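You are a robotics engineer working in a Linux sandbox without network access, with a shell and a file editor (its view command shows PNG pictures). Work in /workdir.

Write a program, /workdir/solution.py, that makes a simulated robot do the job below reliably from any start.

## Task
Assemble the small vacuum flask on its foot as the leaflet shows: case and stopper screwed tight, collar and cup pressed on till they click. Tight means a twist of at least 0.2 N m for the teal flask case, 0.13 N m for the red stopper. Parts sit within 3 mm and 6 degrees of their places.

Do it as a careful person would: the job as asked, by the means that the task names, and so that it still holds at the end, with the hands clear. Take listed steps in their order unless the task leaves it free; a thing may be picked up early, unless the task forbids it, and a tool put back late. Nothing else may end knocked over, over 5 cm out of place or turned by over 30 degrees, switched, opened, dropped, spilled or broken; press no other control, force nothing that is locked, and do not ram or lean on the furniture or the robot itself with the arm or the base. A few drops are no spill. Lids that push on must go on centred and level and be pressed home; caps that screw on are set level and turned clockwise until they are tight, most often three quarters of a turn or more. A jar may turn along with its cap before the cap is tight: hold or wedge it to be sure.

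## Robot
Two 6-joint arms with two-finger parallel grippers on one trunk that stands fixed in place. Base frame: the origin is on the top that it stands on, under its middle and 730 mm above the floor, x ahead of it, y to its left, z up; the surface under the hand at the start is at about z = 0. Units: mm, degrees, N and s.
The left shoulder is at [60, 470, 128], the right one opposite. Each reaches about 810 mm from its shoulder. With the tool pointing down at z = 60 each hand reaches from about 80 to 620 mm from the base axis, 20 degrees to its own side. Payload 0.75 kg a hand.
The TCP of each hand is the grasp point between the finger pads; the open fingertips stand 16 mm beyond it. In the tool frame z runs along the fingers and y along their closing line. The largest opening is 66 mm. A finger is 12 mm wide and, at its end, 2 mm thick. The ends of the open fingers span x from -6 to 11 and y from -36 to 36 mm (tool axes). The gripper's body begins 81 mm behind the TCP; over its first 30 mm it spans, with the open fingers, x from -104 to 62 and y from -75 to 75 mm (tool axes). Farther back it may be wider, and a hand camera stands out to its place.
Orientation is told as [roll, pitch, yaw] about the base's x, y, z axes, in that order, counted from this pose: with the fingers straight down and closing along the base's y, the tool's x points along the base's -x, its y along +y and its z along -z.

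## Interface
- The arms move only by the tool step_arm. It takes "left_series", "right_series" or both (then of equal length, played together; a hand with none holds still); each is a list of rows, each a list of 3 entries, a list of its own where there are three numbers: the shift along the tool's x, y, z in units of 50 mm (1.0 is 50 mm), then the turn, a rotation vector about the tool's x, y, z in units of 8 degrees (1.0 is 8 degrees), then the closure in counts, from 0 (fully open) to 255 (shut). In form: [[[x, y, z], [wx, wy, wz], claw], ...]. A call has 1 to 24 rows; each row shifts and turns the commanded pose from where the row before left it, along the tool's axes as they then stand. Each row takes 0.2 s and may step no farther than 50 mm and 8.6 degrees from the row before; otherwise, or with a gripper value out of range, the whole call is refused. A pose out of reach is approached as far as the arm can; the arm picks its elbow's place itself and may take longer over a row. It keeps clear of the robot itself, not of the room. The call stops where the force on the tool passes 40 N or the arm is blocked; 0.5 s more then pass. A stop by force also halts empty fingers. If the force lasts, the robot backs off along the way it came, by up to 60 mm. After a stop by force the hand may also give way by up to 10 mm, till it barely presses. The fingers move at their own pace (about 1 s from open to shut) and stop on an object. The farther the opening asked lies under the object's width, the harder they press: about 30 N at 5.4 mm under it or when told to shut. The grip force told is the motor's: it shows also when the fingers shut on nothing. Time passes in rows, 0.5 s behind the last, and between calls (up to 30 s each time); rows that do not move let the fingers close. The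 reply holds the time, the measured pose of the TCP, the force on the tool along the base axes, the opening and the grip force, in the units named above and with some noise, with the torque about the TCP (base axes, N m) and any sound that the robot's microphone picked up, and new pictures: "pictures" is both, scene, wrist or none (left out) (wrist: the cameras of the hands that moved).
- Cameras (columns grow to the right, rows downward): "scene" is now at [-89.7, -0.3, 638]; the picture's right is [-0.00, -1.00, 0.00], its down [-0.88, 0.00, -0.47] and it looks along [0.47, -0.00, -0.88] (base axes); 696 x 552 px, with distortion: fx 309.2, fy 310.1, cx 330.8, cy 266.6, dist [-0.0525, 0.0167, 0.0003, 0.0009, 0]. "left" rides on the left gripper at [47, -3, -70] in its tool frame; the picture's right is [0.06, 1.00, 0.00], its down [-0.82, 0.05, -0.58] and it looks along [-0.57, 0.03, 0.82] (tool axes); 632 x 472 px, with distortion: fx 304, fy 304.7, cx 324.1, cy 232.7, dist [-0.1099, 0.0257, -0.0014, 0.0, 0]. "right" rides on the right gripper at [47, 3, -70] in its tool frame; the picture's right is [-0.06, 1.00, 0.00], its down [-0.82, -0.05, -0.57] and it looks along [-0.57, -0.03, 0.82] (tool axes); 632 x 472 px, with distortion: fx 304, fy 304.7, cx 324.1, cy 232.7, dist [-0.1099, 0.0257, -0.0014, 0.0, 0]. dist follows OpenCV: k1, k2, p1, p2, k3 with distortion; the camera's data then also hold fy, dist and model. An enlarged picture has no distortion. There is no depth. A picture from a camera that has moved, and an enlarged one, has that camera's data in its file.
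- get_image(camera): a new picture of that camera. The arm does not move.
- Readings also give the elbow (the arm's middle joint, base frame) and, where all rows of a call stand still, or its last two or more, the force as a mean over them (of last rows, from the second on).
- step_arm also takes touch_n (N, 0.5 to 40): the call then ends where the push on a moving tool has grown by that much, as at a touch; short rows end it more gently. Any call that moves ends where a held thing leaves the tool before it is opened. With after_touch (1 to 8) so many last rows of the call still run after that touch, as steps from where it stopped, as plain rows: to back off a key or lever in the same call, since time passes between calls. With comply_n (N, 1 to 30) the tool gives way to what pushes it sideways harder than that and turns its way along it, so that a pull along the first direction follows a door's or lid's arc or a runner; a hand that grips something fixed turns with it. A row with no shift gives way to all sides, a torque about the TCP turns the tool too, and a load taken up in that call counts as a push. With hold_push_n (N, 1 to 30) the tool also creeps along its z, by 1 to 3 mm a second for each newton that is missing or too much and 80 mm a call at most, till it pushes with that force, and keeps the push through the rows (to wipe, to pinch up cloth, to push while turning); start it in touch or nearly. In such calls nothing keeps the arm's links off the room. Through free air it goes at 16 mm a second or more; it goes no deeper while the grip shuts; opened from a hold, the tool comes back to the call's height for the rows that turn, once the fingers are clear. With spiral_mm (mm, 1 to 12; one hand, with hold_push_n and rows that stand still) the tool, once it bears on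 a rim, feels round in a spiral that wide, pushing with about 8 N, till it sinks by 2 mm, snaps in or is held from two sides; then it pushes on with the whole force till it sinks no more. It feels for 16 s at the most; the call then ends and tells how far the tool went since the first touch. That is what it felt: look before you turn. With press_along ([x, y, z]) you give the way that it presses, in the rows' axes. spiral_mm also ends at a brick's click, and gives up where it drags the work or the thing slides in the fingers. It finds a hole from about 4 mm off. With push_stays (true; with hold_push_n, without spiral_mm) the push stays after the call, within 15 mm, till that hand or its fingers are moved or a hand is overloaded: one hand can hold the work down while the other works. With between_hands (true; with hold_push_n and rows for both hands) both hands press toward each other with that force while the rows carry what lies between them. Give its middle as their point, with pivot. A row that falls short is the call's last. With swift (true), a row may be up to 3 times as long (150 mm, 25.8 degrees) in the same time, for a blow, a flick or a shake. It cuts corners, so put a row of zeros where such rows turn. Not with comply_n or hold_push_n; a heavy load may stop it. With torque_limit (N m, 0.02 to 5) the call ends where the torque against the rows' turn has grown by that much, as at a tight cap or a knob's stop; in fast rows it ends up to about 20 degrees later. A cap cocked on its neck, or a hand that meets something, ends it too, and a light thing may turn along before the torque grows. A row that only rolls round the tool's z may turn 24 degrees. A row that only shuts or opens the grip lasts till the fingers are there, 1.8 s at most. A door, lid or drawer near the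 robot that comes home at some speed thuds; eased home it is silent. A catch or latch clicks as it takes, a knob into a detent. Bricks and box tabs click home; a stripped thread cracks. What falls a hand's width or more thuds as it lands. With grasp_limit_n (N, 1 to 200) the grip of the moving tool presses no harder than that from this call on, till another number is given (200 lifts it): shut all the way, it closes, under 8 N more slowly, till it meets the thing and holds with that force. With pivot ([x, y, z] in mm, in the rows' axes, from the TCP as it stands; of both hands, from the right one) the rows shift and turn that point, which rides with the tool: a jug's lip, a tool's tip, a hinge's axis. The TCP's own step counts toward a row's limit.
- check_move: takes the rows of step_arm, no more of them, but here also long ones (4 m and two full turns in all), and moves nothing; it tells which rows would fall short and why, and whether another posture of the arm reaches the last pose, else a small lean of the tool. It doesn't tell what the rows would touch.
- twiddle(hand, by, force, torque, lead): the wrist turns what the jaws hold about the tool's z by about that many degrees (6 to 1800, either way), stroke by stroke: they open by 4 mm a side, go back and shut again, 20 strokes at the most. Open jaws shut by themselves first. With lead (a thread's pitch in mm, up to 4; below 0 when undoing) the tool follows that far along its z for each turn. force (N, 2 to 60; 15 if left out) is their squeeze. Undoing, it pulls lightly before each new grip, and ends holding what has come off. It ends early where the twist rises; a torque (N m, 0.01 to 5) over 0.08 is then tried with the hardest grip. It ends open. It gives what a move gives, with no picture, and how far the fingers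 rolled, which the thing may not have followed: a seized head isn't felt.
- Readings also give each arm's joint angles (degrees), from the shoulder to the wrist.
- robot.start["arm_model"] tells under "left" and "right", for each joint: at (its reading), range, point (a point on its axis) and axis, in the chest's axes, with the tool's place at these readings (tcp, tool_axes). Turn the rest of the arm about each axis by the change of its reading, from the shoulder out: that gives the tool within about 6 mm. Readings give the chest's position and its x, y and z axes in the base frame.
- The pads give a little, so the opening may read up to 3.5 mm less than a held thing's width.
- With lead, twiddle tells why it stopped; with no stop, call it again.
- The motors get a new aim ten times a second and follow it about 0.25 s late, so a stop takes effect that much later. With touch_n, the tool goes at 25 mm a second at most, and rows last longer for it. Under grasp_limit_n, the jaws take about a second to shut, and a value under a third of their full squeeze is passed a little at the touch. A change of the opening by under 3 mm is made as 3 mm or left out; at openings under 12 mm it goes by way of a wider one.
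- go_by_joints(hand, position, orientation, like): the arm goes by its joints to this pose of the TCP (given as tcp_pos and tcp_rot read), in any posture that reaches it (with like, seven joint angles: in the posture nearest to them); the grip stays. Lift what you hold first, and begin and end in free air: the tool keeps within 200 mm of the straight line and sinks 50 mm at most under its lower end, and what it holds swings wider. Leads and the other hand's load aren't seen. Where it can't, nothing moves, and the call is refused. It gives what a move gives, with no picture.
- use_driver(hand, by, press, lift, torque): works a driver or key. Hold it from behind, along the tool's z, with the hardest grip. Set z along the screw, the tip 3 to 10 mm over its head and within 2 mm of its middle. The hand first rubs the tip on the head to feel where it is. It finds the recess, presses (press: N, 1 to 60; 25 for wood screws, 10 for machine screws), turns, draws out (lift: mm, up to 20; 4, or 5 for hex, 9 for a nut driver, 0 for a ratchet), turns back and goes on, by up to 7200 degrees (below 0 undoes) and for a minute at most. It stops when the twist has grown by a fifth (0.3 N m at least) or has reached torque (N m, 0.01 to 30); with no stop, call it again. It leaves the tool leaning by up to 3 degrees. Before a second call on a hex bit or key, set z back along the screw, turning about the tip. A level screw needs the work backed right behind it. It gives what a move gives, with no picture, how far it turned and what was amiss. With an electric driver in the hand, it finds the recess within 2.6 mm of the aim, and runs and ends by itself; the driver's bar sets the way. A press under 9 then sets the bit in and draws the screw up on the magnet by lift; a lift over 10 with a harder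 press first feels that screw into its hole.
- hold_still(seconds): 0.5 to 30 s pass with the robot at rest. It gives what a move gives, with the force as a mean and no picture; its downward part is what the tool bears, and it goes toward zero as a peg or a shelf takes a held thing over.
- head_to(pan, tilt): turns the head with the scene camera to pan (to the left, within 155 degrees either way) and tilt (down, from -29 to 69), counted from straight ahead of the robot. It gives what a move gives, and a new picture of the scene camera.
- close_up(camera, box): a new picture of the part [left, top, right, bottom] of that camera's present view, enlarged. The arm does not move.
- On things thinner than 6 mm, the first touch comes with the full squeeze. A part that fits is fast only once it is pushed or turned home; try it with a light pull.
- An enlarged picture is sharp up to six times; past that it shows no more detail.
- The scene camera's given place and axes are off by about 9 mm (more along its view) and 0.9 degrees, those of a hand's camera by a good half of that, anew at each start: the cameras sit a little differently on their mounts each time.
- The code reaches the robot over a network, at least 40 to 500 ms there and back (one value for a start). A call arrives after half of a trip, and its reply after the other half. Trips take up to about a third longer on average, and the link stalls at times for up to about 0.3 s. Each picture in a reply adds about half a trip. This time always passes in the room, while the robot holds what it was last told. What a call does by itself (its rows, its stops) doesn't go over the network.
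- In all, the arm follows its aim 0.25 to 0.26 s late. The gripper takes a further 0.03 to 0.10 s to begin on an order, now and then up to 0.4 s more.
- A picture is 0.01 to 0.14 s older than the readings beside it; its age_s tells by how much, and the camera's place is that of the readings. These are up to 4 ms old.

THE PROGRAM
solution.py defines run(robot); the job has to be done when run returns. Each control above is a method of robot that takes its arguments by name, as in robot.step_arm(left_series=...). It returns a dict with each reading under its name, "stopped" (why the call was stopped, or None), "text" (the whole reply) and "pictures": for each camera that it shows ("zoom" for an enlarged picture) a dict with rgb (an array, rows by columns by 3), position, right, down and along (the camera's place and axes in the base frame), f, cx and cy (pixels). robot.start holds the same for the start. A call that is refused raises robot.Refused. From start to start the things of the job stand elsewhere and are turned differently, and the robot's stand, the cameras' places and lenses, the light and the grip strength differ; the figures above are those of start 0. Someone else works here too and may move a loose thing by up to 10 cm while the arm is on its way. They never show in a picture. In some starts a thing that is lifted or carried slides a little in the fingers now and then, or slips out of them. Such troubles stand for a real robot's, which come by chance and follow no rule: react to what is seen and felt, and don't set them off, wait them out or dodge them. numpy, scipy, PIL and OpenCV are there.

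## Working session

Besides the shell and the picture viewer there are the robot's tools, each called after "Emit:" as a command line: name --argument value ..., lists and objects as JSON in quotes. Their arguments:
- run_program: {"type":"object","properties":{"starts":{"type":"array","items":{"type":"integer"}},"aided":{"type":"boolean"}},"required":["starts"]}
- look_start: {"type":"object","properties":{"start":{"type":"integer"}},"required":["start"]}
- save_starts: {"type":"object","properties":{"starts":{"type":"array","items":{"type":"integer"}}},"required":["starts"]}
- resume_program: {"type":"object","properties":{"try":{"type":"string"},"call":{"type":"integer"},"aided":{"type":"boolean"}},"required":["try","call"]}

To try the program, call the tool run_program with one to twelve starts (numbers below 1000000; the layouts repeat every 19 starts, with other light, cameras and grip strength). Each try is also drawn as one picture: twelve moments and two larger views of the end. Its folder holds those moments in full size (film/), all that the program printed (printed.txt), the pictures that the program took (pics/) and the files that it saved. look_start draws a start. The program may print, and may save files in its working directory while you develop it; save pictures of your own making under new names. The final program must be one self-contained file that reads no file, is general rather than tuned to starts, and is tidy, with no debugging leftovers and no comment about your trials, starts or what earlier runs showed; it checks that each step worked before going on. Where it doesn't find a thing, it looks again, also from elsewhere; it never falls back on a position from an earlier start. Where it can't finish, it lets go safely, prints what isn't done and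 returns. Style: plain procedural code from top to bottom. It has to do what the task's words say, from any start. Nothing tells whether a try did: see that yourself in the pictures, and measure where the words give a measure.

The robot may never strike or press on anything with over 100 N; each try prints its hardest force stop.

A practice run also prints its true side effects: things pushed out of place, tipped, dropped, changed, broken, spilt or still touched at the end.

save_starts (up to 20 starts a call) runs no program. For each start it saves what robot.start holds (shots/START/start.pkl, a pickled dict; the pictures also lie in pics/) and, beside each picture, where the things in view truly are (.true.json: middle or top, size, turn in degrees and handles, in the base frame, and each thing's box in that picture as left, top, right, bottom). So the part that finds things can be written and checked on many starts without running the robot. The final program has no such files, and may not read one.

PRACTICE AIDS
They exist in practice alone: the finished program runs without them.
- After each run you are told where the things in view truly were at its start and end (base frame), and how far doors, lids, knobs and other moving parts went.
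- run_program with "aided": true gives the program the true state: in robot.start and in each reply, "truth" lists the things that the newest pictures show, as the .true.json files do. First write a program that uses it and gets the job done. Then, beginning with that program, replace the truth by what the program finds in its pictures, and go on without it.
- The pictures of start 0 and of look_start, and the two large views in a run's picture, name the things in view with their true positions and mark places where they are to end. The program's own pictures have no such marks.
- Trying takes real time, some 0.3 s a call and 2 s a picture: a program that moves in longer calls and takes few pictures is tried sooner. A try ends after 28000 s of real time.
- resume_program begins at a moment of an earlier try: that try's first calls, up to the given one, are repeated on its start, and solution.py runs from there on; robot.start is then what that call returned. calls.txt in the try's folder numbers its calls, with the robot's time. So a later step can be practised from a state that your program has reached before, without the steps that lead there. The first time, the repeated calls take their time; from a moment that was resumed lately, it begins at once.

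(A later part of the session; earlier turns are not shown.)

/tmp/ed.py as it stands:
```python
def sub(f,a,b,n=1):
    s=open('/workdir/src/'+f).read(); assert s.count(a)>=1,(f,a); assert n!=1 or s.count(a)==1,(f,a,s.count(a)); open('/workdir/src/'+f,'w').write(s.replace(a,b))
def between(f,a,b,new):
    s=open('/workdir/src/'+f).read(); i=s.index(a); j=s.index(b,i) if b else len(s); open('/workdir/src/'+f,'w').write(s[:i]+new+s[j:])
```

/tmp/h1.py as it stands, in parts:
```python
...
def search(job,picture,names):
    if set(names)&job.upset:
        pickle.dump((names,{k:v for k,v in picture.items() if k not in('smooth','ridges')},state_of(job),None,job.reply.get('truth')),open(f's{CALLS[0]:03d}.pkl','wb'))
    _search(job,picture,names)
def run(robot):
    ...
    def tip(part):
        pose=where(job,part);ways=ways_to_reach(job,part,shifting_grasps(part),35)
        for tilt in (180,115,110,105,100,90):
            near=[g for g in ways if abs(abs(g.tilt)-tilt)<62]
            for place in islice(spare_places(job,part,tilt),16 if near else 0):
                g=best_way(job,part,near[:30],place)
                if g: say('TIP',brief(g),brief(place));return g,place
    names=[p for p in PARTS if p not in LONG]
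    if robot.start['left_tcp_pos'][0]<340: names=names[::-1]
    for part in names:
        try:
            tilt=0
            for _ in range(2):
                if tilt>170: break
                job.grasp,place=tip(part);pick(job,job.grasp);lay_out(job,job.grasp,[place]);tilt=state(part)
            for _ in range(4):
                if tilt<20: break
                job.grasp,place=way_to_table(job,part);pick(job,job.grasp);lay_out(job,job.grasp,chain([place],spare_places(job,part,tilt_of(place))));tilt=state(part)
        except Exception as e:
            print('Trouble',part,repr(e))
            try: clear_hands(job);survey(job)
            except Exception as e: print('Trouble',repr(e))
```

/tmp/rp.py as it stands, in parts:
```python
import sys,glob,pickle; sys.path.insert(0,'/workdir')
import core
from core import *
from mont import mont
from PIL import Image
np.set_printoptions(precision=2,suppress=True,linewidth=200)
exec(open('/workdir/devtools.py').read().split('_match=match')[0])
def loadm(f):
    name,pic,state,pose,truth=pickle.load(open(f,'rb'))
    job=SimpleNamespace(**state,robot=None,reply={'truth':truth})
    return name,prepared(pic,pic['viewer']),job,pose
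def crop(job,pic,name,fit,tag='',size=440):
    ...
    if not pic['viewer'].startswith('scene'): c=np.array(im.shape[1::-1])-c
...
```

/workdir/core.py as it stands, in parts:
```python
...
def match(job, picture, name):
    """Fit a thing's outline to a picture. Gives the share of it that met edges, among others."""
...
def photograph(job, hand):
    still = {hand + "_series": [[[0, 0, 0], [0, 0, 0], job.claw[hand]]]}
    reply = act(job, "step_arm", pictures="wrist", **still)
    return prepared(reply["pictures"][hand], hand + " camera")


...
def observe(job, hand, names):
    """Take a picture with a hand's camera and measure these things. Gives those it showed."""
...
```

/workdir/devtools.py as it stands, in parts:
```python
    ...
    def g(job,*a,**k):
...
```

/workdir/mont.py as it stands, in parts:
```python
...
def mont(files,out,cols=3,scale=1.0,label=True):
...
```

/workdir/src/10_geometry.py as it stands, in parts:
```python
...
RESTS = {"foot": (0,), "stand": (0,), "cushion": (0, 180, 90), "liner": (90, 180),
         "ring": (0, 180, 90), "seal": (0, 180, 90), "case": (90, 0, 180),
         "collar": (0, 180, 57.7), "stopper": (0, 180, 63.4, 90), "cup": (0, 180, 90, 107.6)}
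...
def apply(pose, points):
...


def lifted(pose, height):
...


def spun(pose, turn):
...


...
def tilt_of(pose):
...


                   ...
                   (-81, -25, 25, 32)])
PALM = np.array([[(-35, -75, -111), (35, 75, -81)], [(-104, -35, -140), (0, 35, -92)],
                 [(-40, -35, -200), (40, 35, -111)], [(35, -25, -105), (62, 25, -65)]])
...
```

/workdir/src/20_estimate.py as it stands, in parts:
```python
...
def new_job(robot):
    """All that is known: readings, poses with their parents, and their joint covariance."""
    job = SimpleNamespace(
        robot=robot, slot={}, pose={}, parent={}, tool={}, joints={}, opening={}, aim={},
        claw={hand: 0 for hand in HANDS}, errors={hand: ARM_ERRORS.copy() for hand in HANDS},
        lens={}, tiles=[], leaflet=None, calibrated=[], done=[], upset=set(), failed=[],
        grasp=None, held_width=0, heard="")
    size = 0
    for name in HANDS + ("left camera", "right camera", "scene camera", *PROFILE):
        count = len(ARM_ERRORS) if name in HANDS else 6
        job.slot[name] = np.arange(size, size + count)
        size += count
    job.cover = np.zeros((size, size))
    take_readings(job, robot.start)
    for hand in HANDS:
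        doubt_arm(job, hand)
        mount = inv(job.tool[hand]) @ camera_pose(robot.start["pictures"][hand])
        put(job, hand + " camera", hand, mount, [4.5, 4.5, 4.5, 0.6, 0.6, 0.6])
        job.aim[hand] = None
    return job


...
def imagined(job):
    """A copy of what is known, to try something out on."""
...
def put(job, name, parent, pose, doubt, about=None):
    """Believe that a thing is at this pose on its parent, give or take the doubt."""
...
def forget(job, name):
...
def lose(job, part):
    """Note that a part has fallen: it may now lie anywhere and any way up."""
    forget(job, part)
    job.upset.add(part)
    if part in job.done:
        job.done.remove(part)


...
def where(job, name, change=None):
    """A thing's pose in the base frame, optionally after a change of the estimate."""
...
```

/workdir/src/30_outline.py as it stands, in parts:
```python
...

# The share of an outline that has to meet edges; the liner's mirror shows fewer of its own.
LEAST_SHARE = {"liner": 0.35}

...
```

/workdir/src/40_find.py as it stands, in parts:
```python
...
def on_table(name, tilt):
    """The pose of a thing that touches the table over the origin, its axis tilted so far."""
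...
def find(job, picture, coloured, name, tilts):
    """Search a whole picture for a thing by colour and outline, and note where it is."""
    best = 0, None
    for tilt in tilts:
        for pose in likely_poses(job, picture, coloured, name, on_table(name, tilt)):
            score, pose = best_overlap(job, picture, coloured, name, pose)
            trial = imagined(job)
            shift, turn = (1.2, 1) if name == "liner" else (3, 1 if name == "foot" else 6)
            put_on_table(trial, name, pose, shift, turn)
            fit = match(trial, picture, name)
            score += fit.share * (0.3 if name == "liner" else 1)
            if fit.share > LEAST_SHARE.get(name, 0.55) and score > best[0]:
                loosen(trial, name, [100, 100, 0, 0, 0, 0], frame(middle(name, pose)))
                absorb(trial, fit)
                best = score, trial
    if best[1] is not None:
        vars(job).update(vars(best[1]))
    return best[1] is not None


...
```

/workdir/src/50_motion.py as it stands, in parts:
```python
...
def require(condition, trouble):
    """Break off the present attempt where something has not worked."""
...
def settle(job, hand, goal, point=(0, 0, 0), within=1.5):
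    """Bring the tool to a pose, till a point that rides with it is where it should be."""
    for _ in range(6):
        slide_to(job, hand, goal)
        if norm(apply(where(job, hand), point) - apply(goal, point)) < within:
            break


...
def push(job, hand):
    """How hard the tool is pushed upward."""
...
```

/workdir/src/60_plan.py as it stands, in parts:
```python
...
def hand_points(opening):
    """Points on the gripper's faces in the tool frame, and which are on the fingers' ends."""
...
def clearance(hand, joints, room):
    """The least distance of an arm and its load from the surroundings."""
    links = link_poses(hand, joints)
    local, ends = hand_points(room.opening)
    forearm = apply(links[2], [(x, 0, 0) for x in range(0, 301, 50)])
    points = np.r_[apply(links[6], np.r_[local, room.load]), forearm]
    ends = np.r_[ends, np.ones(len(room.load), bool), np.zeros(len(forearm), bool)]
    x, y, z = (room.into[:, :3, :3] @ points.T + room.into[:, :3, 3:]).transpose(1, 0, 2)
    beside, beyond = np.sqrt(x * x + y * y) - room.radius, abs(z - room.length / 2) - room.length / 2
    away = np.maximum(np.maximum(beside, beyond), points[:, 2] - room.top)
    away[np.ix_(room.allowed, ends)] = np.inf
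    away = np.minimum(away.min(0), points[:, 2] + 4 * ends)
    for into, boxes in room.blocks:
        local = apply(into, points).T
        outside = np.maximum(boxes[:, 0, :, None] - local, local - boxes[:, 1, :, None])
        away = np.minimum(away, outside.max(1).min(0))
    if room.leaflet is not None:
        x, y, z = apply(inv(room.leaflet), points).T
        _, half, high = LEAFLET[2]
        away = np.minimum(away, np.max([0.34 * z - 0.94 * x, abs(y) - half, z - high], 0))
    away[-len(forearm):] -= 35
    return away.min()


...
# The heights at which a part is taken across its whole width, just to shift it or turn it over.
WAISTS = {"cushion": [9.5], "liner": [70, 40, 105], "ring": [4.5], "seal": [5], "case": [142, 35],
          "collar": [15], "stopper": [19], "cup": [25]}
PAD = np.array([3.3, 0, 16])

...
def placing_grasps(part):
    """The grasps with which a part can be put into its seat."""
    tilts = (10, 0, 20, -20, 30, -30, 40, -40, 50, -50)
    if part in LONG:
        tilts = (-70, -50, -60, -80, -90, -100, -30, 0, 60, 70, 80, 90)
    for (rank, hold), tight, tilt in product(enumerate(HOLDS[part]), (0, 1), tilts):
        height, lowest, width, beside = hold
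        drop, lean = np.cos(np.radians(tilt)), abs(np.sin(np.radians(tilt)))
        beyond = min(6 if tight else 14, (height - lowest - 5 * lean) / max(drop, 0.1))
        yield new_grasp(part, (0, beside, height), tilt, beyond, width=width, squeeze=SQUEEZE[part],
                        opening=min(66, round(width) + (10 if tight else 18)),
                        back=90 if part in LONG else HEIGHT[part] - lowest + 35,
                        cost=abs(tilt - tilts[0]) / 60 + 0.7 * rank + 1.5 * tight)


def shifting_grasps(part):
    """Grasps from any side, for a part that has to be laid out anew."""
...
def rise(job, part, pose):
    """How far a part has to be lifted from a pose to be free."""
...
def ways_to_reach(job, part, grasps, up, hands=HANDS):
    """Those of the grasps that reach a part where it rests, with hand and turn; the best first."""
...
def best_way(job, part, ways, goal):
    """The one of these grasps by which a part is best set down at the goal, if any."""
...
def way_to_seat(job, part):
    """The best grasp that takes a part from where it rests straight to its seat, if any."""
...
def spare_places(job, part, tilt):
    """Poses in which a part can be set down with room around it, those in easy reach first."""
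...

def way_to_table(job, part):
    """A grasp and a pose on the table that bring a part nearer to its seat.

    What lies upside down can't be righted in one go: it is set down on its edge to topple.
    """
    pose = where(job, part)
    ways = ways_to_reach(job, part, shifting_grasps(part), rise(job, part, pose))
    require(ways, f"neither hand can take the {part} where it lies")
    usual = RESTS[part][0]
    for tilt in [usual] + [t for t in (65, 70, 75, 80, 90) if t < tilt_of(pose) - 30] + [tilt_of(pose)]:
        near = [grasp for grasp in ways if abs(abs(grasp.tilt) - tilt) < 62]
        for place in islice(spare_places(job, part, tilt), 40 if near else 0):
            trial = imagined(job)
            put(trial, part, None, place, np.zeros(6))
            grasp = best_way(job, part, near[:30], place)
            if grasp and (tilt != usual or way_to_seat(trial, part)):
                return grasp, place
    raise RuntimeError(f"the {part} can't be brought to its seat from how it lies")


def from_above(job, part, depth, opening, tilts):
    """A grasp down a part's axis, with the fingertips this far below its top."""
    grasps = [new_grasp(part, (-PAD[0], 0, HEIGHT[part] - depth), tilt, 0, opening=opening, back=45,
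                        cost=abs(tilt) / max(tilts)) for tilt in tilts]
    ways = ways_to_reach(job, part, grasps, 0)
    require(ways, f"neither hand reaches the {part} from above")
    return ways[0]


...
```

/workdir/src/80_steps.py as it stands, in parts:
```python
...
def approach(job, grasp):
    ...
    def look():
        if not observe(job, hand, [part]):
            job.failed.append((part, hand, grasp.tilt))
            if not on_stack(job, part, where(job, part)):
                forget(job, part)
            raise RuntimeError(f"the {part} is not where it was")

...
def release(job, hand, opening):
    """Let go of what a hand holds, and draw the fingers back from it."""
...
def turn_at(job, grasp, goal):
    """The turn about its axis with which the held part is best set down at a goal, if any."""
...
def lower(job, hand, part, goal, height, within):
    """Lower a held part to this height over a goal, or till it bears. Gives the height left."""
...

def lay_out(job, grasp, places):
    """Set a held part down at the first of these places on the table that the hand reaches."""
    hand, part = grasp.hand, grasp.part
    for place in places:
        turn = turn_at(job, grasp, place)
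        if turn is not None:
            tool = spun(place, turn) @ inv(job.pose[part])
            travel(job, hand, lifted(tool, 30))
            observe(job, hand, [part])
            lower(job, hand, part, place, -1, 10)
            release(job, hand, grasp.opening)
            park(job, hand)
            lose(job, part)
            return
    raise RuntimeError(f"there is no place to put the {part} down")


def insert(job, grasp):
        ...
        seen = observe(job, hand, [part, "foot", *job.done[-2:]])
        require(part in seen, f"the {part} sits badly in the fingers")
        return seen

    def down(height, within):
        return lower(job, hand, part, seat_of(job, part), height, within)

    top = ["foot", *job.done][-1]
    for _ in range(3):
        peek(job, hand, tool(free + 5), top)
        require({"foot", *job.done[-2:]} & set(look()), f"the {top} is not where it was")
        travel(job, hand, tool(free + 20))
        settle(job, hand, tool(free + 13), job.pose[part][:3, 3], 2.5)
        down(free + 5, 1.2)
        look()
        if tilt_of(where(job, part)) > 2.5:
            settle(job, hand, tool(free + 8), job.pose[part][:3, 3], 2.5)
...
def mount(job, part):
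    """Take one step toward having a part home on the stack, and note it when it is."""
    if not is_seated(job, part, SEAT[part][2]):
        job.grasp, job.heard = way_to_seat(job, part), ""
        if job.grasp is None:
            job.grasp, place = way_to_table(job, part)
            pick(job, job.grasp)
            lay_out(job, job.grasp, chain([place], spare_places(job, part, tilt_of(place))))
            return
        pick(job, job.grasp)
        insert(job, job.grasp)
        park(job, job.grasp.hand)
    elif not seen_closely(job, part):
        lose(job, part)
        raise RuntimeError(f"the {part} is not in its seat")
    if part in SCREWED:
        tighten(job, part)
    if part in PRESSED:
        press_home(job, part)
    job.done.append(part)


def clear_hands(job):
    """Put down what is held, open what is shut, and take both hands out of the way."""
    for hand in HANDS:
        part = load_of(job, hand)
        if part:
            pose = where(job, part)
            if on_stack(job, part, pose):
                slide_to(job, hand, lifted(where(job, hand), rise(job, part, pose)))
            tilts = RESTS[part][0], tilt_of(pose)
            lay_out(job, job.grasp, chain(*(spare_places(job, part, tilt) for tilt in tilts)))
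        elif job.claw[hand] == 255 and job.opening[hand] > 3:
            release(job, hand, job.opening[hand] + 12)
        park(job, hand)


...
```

```bash
cd /workdir && sed -n '291,305p;313,328p;467,472p' runs/029_start0/dev.txt | sed "s/step_arm //; s/'\(left\|right\)_series': //; s/ step \[[^]]*\] sd \[[^]]*\]//; s/  */ /g" | cut -c1-170; ls runs/029_start0/m*cup*.jpg runs/029_start0/m*seal*.jpg runs/029_start0/m*ring*.jpg; cat > /tmp/c4.py <<'E'
exec(open('/tmp/rp.py').read())
out=[]
for f in sorted(glob.glob('runs/029_start0/m*cup*.pkl'))[-1:]+['runs/028_start1/m144_cup.pkl','runs/028_start1/m145_cup.pkl','runs/028_start1/m146_cup.pkl']+sorted(glob.glob('runs/029_start0/m*seal*.pkl'))[-1:]+sorted(glob.glob('runs/029_start0/m*ring*.pkl'))[-1:]:
    name,pic,job,pose=loadm(f);fit=match(job,pic,name);out.append(crop(job,pic,name,fit,f'{f[5:]} {fit.share:.2f}',size=520))
mont(out,'/tmp/a.png',3,1)
E
python3 /tmp/c4.py
```

```text
> pick
 #232 427.4s l {2} at [250.9 469.1 280.6] F [0.6, -1.2, 0.5] open 66.0 grip 0.1 
 #233 431.1s l {14} at [149.5 135.5 57.5] F [0.3, 0.1, -0.1] open 66.0 grip 0.1 
 045@234 left ring share 0.97 n 313 surprise 1.1 est-true [-1.29 -3.77 0.35] tilt 0.1/0
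 #235 433.7s l {3} at [130.8 131.6 42.7] F [0.6, -0.6, 0.8] open 66.0 grip 0.1 
 #236 434.6s l {1} at [131.7 132.3 40.5] F [-0.7, -1.4, 1.3] open 66.0 grip 0.1 
 046@237 left ring share 0.96 n 322 surprise 0.9 est-true [-0.96 -3.46 -0.05] tilt 0.0/0
 #238 437.4s l {4} at [105.3 128.1 15.1] F [0.4, -0.4, 1.2] open 66.0 grip 0.0 
 #239 438.4s l {1} at [104.7 127.8 14. ] F [4.4, 3.7, 9.9] open 66.0 grip 0.0 
 #240 439.4s l {1} at [104.7 127.8 14. ] F [3.3, 6.4, 13.6] open 66.0 grip 0.0 
 #241 440.4s l {1} at [104.7 127.9 14. ] F [3.5, 11.1, 18.5] open 66.0 grip 0.1 
 #242 441.3s l {1} at [104.8 127.8 14. ] F [2.8, 14.9, 22.3] open 66.0 grip 0.1 
 #243 442.3s l {1} at [104.8 127.8 14. ] F [6.3, 13.7, 26.6] open 66.0 grip 0.1 
 #244 443.3s l {1} at [104.8 127.8 14. ] F [6.5, 15.1, 31.4] open 66.0 grip 0.2 
 #245 449.7s l {2, 'grasp_limit_n': 10} at [104.7 127.2 14.1] F [6.4, 11.6, 29.7] open 64.6 grip 8.8 
> pick
 #253 463.1s l {2} at [251.2 470.9 282.1] F [0.9, -0.1, -0.5] open 54.1 grip 0.0 
 #254 467.3s l {17} at [143.2 73.6 55.5] F [-0.1, -1.3, 0.6] open 54.1 grip 0.0 
 047@255 left seal share 0.69 n 301 surprise 1.3 est-true [-0.71 -4.69 0.63] tilt 0.1/0
 #256 469.9s l {3} at [129.3 62. 37.7] F [-0.9, 3.2, 0.6] open 54.1 grip 0.0 
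 048@257 left seal share 0.67 n 294 surprise 1.2 est-true [-0.74 -4.2 0.2 ] tilt 0.0/0
 #258 472.7s l {4} at [115.8 45. 14.3] F [-0.8, 3.4, 2.6] open 54.1 grip 0.0 
 #259 473.7s l {1} at [116.3 42.1 14.1] F [0.5, 6.6, 4.5] open 54.4 grip 0.7 
 #260 474.7s l {1} at [116. 40.7 14.4] F [2.8, 3.3, 6.4] open 54.1 grip 0.5 
 #261 475.8s l {1} at [116.2 41.1 14.1] F [5.9, 1.0, 9.6] open 54.1 grip 0.0 
 #262 476.7s l {1} at [116.2 41.1 14.2] F [5.3, -7.1, 7.7] open 54.1 grip 0.2 
 #263 477.7s l {1} at [116. 41.1 14.2] F [4.7, -9.7, 8.8] open 53.7 grip 0.1 
 #264 478.7s l {1} at [115.4 42.3 14.5] F [4.6, -9.7, 9.3] open 53.7 grip 0.0 
 #265 484.6s l {2, 'grasp_limit_n': 3} at [110.6 46.3 14.3] F [2.8, -0.2, 13.7] open 36.7 grip 4.6 
 049@266 left seal share 0.62 n 260 surprise 1.2 est-true [-1.29 -3.42 -0.82] tilt 4.4/0
LOST 267 stopped in row 4 (left hand): the held thing left the tool; the commanded pose is now the measured one None [('left', array([108., 51., 43.]), 16.7), ('right', a
TIP part=cup tilt=65 width=59.0 squeeze=15 opening=66 back=69.5 cost=2.3 hand=right turn=120 [ 294. -280. 46.] axis [ 0.91 0. -0.42]
> pick
 #377 666.6s r {2} at [ 246.5 -468.6 281.3] F [-0.4, 0.4, -0.2] open 65.6 grip 0.0 
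 #378 672.0s r {22} at [ 313.2 -381.3 72.7] F [0.6, 0.7, 23.6] open 65.6 grip 0.5 
 065@379 right cup share 0.36 n 240 surprise 4.0 est-true [-2.5 52.17 0.52] tilt 0.2/0
!! Trouble cup RuntimeError('the cup is not where it was')
runs/029_start0/m045_ring.jpg
runs/029_start0/m046_ring.jpg
runs/029_start0/m047_seal.jpg
runs/029_start0/m048_seal.jpg
runs/029_start0/m049_seal.jpg
runs/029_start0/m065_cup.jpg
```

View /tmp/a.png

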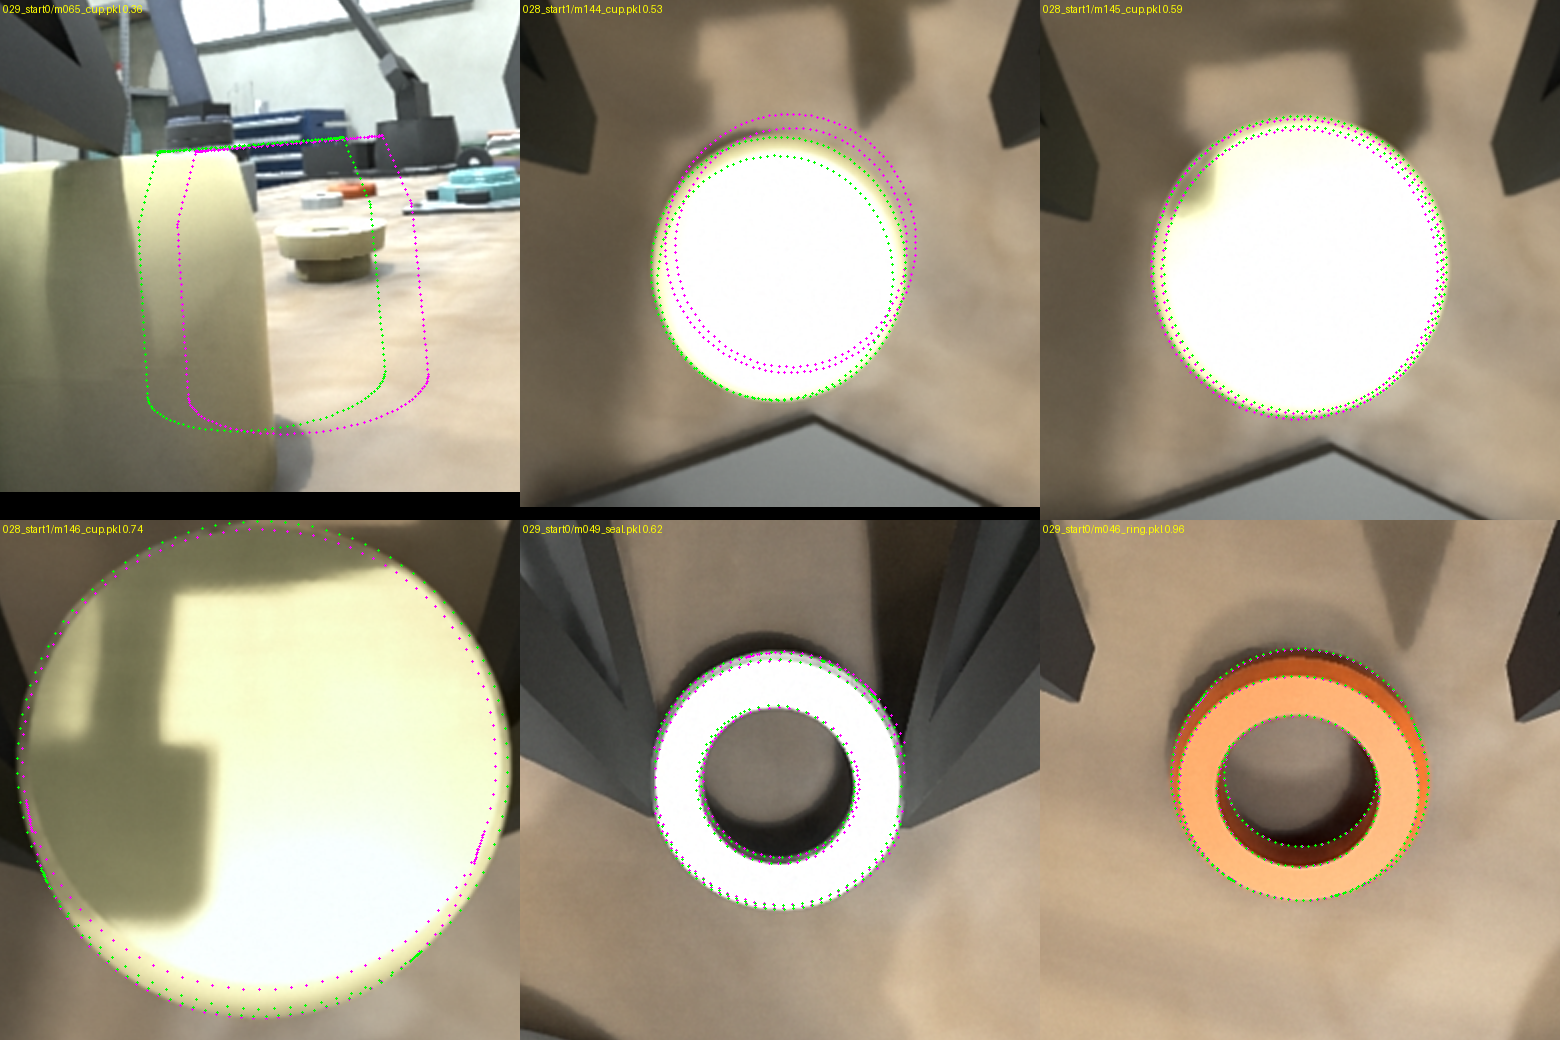

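```bash
cd /workdir && python3 - <<'E'
exec(open('/tmp/ed.py').read())
sub('10_geometry.py','[(-104, -35, -140), (0, 35, -92)]','[(-104, -35, -140), (0, 35, -85)]')
sub('20_estimate.py','upset=set()','upset={}')
sub('20_estimate.py','''    """Note that a part has fallen: it may now lie anywhere and any way up."""
    forget(job, part)
    job.upset.add(part)
''','''    """Note that a part may now lie anywhere and any way up, and how its axis last stood."""
    job.upset[part] = where(job, part)[:3, 2]
    forget(job, part)
''')
sub('40_find.py','''            if fit.share > LEAST_SHARE.get(name, 0.55) and''','''            if name in job.upset and abs(pose[2, 2]) < 0.1:
                score += 0.08 * pose[:3, 2] @ job.upset[name]
            if fit.share > LEAST_SHARE.get(name, 0.55) and''')
sub('30_outline.py','''# The share of an outline that has to meet edges; the liner's mirror shows fewer of its own.
LEAST_SHARE = {"liner": 0.35}''','''# The share of an outline that has to meet edges; what mirrors or glares shows fewer of its own.
LEAST_SHARE = {"liner": 0.35, "cup": 0.45}''')
sub('50_motion.py','''        if norm(apply(where(job, hand), point) - apply(goal, point)) < within:
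''','''        miss = apply(goal, point) - apply(where(job, hand), point)
        if norm(miss) < within or miss[2] < 0 and push(job, hand) > 7:
''')
sub('50_motion.py','till a point that rides with it is where it should be."""','till a point that rides with it is there or it bears on something."""')
sub('60_plan.py','points[:, 2] + 4 * ends','points[:, 2] + 2 * ends')
between('60_plan.py','WAISTS = ','PAD = ','''WAISTS = {"cushion": (6, 13), "liner": (40, 70, 105), "ring": (3, 7), "seal": (3, 7),
          "case": (35, 142), "collar": (14, 18), "stopper": (17, 23), "cup": (20, 33)}
''')
sub('60_plan.py','cost=abs(tilt - tilts[0]) / 60 + 0.7 * rank','cost=abs(tilt - tilts[0]) / (25 if part == "cup" else 60) + 0.7 * rank')
between('60_plan.py','def way_to_table','def from_above','''def clears_table(grasp, pose):
    """Whether the hand stays over the table when it holds a part in this pose."""
    points, ends = hand_points(grasp.opening)
    return any((apply(spun(pose, turn) @ grasp.tool, points)[:, 2] + 2 * ends).min() > 3
               for turn in (0, 90, 180, 270))


def way_to_table(job, part):
    """A grasp and a pose on the table that bring a part nearer to its seat.

    What lies upside down can't be righted in one go: it is first set on its edge.
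    """
    pose, usual = where(job, part), RESTS[part][0]
    ways = ways_to_reach(job, part, shifting_grasps(part), rise(job, part, pose))
    require(ways, f"neither hand can take the {part} where it lies")
    for tilt in (usual, *(tilt for tilt in ON_EDGE if tilt < tilt_of(pose) - 30), tilt_of(pose)):
        rest = lifted(on_table(part, tilt), -1)
        fitting = [grasp for grasp in ways if clears_table(grasp, rest)][:20]
        for place in islice(spare_places(job, part, tilt), 40 if fitting else 0):
            grasp = best_way(job, part, fitting, place)
            trial = imagined(job)
            put(trial, part, None, place, np.zeros(6))
            if grasp and (tilt != usual or way_to_seat(trial, part)):
                return grasp, place
    raise RuntimeError(f"the {part} can't be brought to its seat from how it lies")


''')
sub('60_plan.py','PAD = np','ON_EDGE = (70, 75, 80, 90)\nPAD = np')
between('80_steps.py','def lay_out','        turn = turn_at(job, grasp, place)','''def lay_out(job, grasp, *wished):
    """Set a held part down on the table: as wished, or else as well as the hand can."""
    hand, part = grasp.hand, grasp.part
    others = (islice(spare_places(job, part, tilt), 40) for tilt in (RESTS[part][0], *ON_EDGE, 180))
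    for place in chain(wished, *others):
''')
sub('80_steps.py','''            observe(job, hand, [part])
            lower(job, hand, part, place, -1, 10)
            release(job, hand, grasp.opening)
''','''            observe(job, hand, [part])
            lower(job, hand, part, place, 0, 10)
            release(job, hand, grasp.opening)
''')
sub('80_steps.py','lay_out(job, job.grasp, chain([place], spare_places(job, part, tilt_of(place))))','lay_out(job, job.grasp, place)')
between('80_steps.py','            tilts = RESTS[part][0], tilt_of(pose)','        elif job.claw','''            lay_out(job, job.grasp)
''')
s=open('/tmp/h1.py').read()
s=s.replace("set(names)&job.upset","set(names)&set(job.upset)").replace("near=[g for g in ways if abs(abs(g.tilt)-tilt)<62]","near=[g for g in ways if clears_table(g,lifted(on_table(part,tilt),-1))]").replace("lay_out(job,job.grasp,[place])","lay_out(job,job.grasp,place)").replace("lay_out(job,job.grasp,chain([place],spare_places(job,part,tilt_of(place))))","lay_out(job,job.grasp,place)")
s=s.replace("    if robot.start['left_tcp_pos'][0]<340: names=names[::-1]\n","").replace("(180,115,110,105,100,90)","(180,110,105,100,90,80)").replace("for _ in range(4):","for _ in range(3):")
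open('/tmp/h1.py','w').write(s)
E
./build.sh devtools.py /tmp/h1.py
```

```text
(no output)
```

Emit:
run_program --starts '[5]' --aided true

```text
start 5: the program ran to its end; ended at 976 s after 489 calls; force stops 0; side effects: none; picture: runs/030_start5/film.png
truly, at the start (base frame, mm): black liner cushion middle [256.0, 46.0, 10.0], turned 38.0 degrees; silvered glass liner middle [442.0, -144.0, 24.0], turned -32.0 degrees; orange shoulder ring middle [193.0, -39.0, 7.0], turned 72.0 degrees; white mouth seal middle [465.0, 63.0, 6.0], turned 116.0 degrees; teal flask case middle [387.0, -471.0, 24.0], turned 74.0 degrees; cream pouring collar middle [156.0, -300.0, 11.0], turned -68.0 degrees; red stopper middle [399.0, -2.0, 15.0], turned -15.0 degrees; cream cup middle [322.0, -206.0, 29.0], turned 7.0 degrees; flask foot middle [300.0, -70.0, 16.0], turned -90.0 degrees; flask leaflet middle [623.0, -55.0, 133.0], turned -90.0 degrees
truly, at the end (base frame, mm): black liner cushion middle [277.0, 242.0, 10.0], turned -24.0 degrees; silvered glass liner middle [442.0, -144.0, 24.0], turned -32.0 degrees; orange shoulder ring middle [309.0, -319.0, 7.0], turned -121.0 degrees; white mouth seal middle [463.0, 99.0, 6.0], turned 111.0 degrees; teal flask case middle [387.0, -471.0, 24.0], turned 74.0 degrees; cream pouring collar middle [235.0, -269.0, 11.0], turned 86.0 degrees; red stopper middle [404.0, -278.0, 15.0], turned -118.0 degrees; cream cup middle [324.0, -198.0, 29.0], turned 3.0 degrees; burnt flower die middle [270.0, 540.0, 16.0], turned -90.0 degrees; silver foil guide middle [310.0, 720.0, 40.0], turned -90.0 degrees; new flower die middle [310.0, 720.0, 32.0], turned -90.0 degrees; black die frame middle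 [310.0, 720.0, 29.0], turned -90.0 degrees
#75 STATE cushion true ([275.0, 245.0, 19.0], 90) est (array([278., 245.,  20.]), 90)
#106 STATE cushion true ([281.0, 239.0, 10.0], 180) est (array([283., 239.,  10.]), 180)
#135 STATE cushion true ([280.0, 248.0, 19.0], 90) est (array([281., 248.,  20.]), 90)
#164 STATE cushion true ([277.0, 242.0, 10.0], 0) est (array([280., 243.,  10.]), 0)
#196 STATE ring true ([246.0, -310.0, 7.0], 180) est (array([ 243., -310.,    7.]), 180)
#229 STATE ring true ([309.0, -319.0, 7.0], 0) est (array([ 305., -319.,    6.]), 0)
#237 Trouble seal RuntimeError('the fingers missed the seal')
#275 STATE collar true ([202.0, -211.0, 11.0], 180) est (array([ 199., -212.,   10.]), 180)
#308 STATE collar true ([206.0, -235.0, 24.0], 87) est False
#308 Trouble collar KeyError('collar')
Traceback (most recent call last):
  File "solution.py", line 1938, in run
    job.grasp,place=way_to_table(job,part);pick(job,job.grasp);lay_out(job,job.grasp,place);tilt=state(part)
                                                                                                 ~~~~~^^^^^^
  File "solution.py", line 1921, in state
    return tilt_of(where(job,part))
                   ~~~~~^^^^^^^^^^
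  File "solution.py", line 329, in where
    return where(job, job.parent[name], change) @ nudged(job.pose[name], own)
                      ~~~~~~~~~~^^^^^^
KeyError: 'collar'

#336 STATE stopper true ([171.0, -333.0, 15.0], 180) est (array([ 167., -332.,   15.]), 180)
#362 STATE stopper true ([184.0, -323.0, 17.0], 64) est (array([ 182., -323.,   17.]), 63)
#394 STATE stopper true ([404.0, -278.0, 15.0], 0) est (array([ 402., -280.,   14.]), 0)
#425 STATE cup true ([321.0, -200.0, 29.0], 180) est (array([ 319., -201.,   29.]), 180)
#459 STATE cup true ([322.0, -189.0, 32.0], 104) est (array([ 321., -192.,   32.]), 108)
#489 STATE cup true ([324.0, -198.0, 29.0], 0) est (array([ 323., -200.,   29.]), 0)
```

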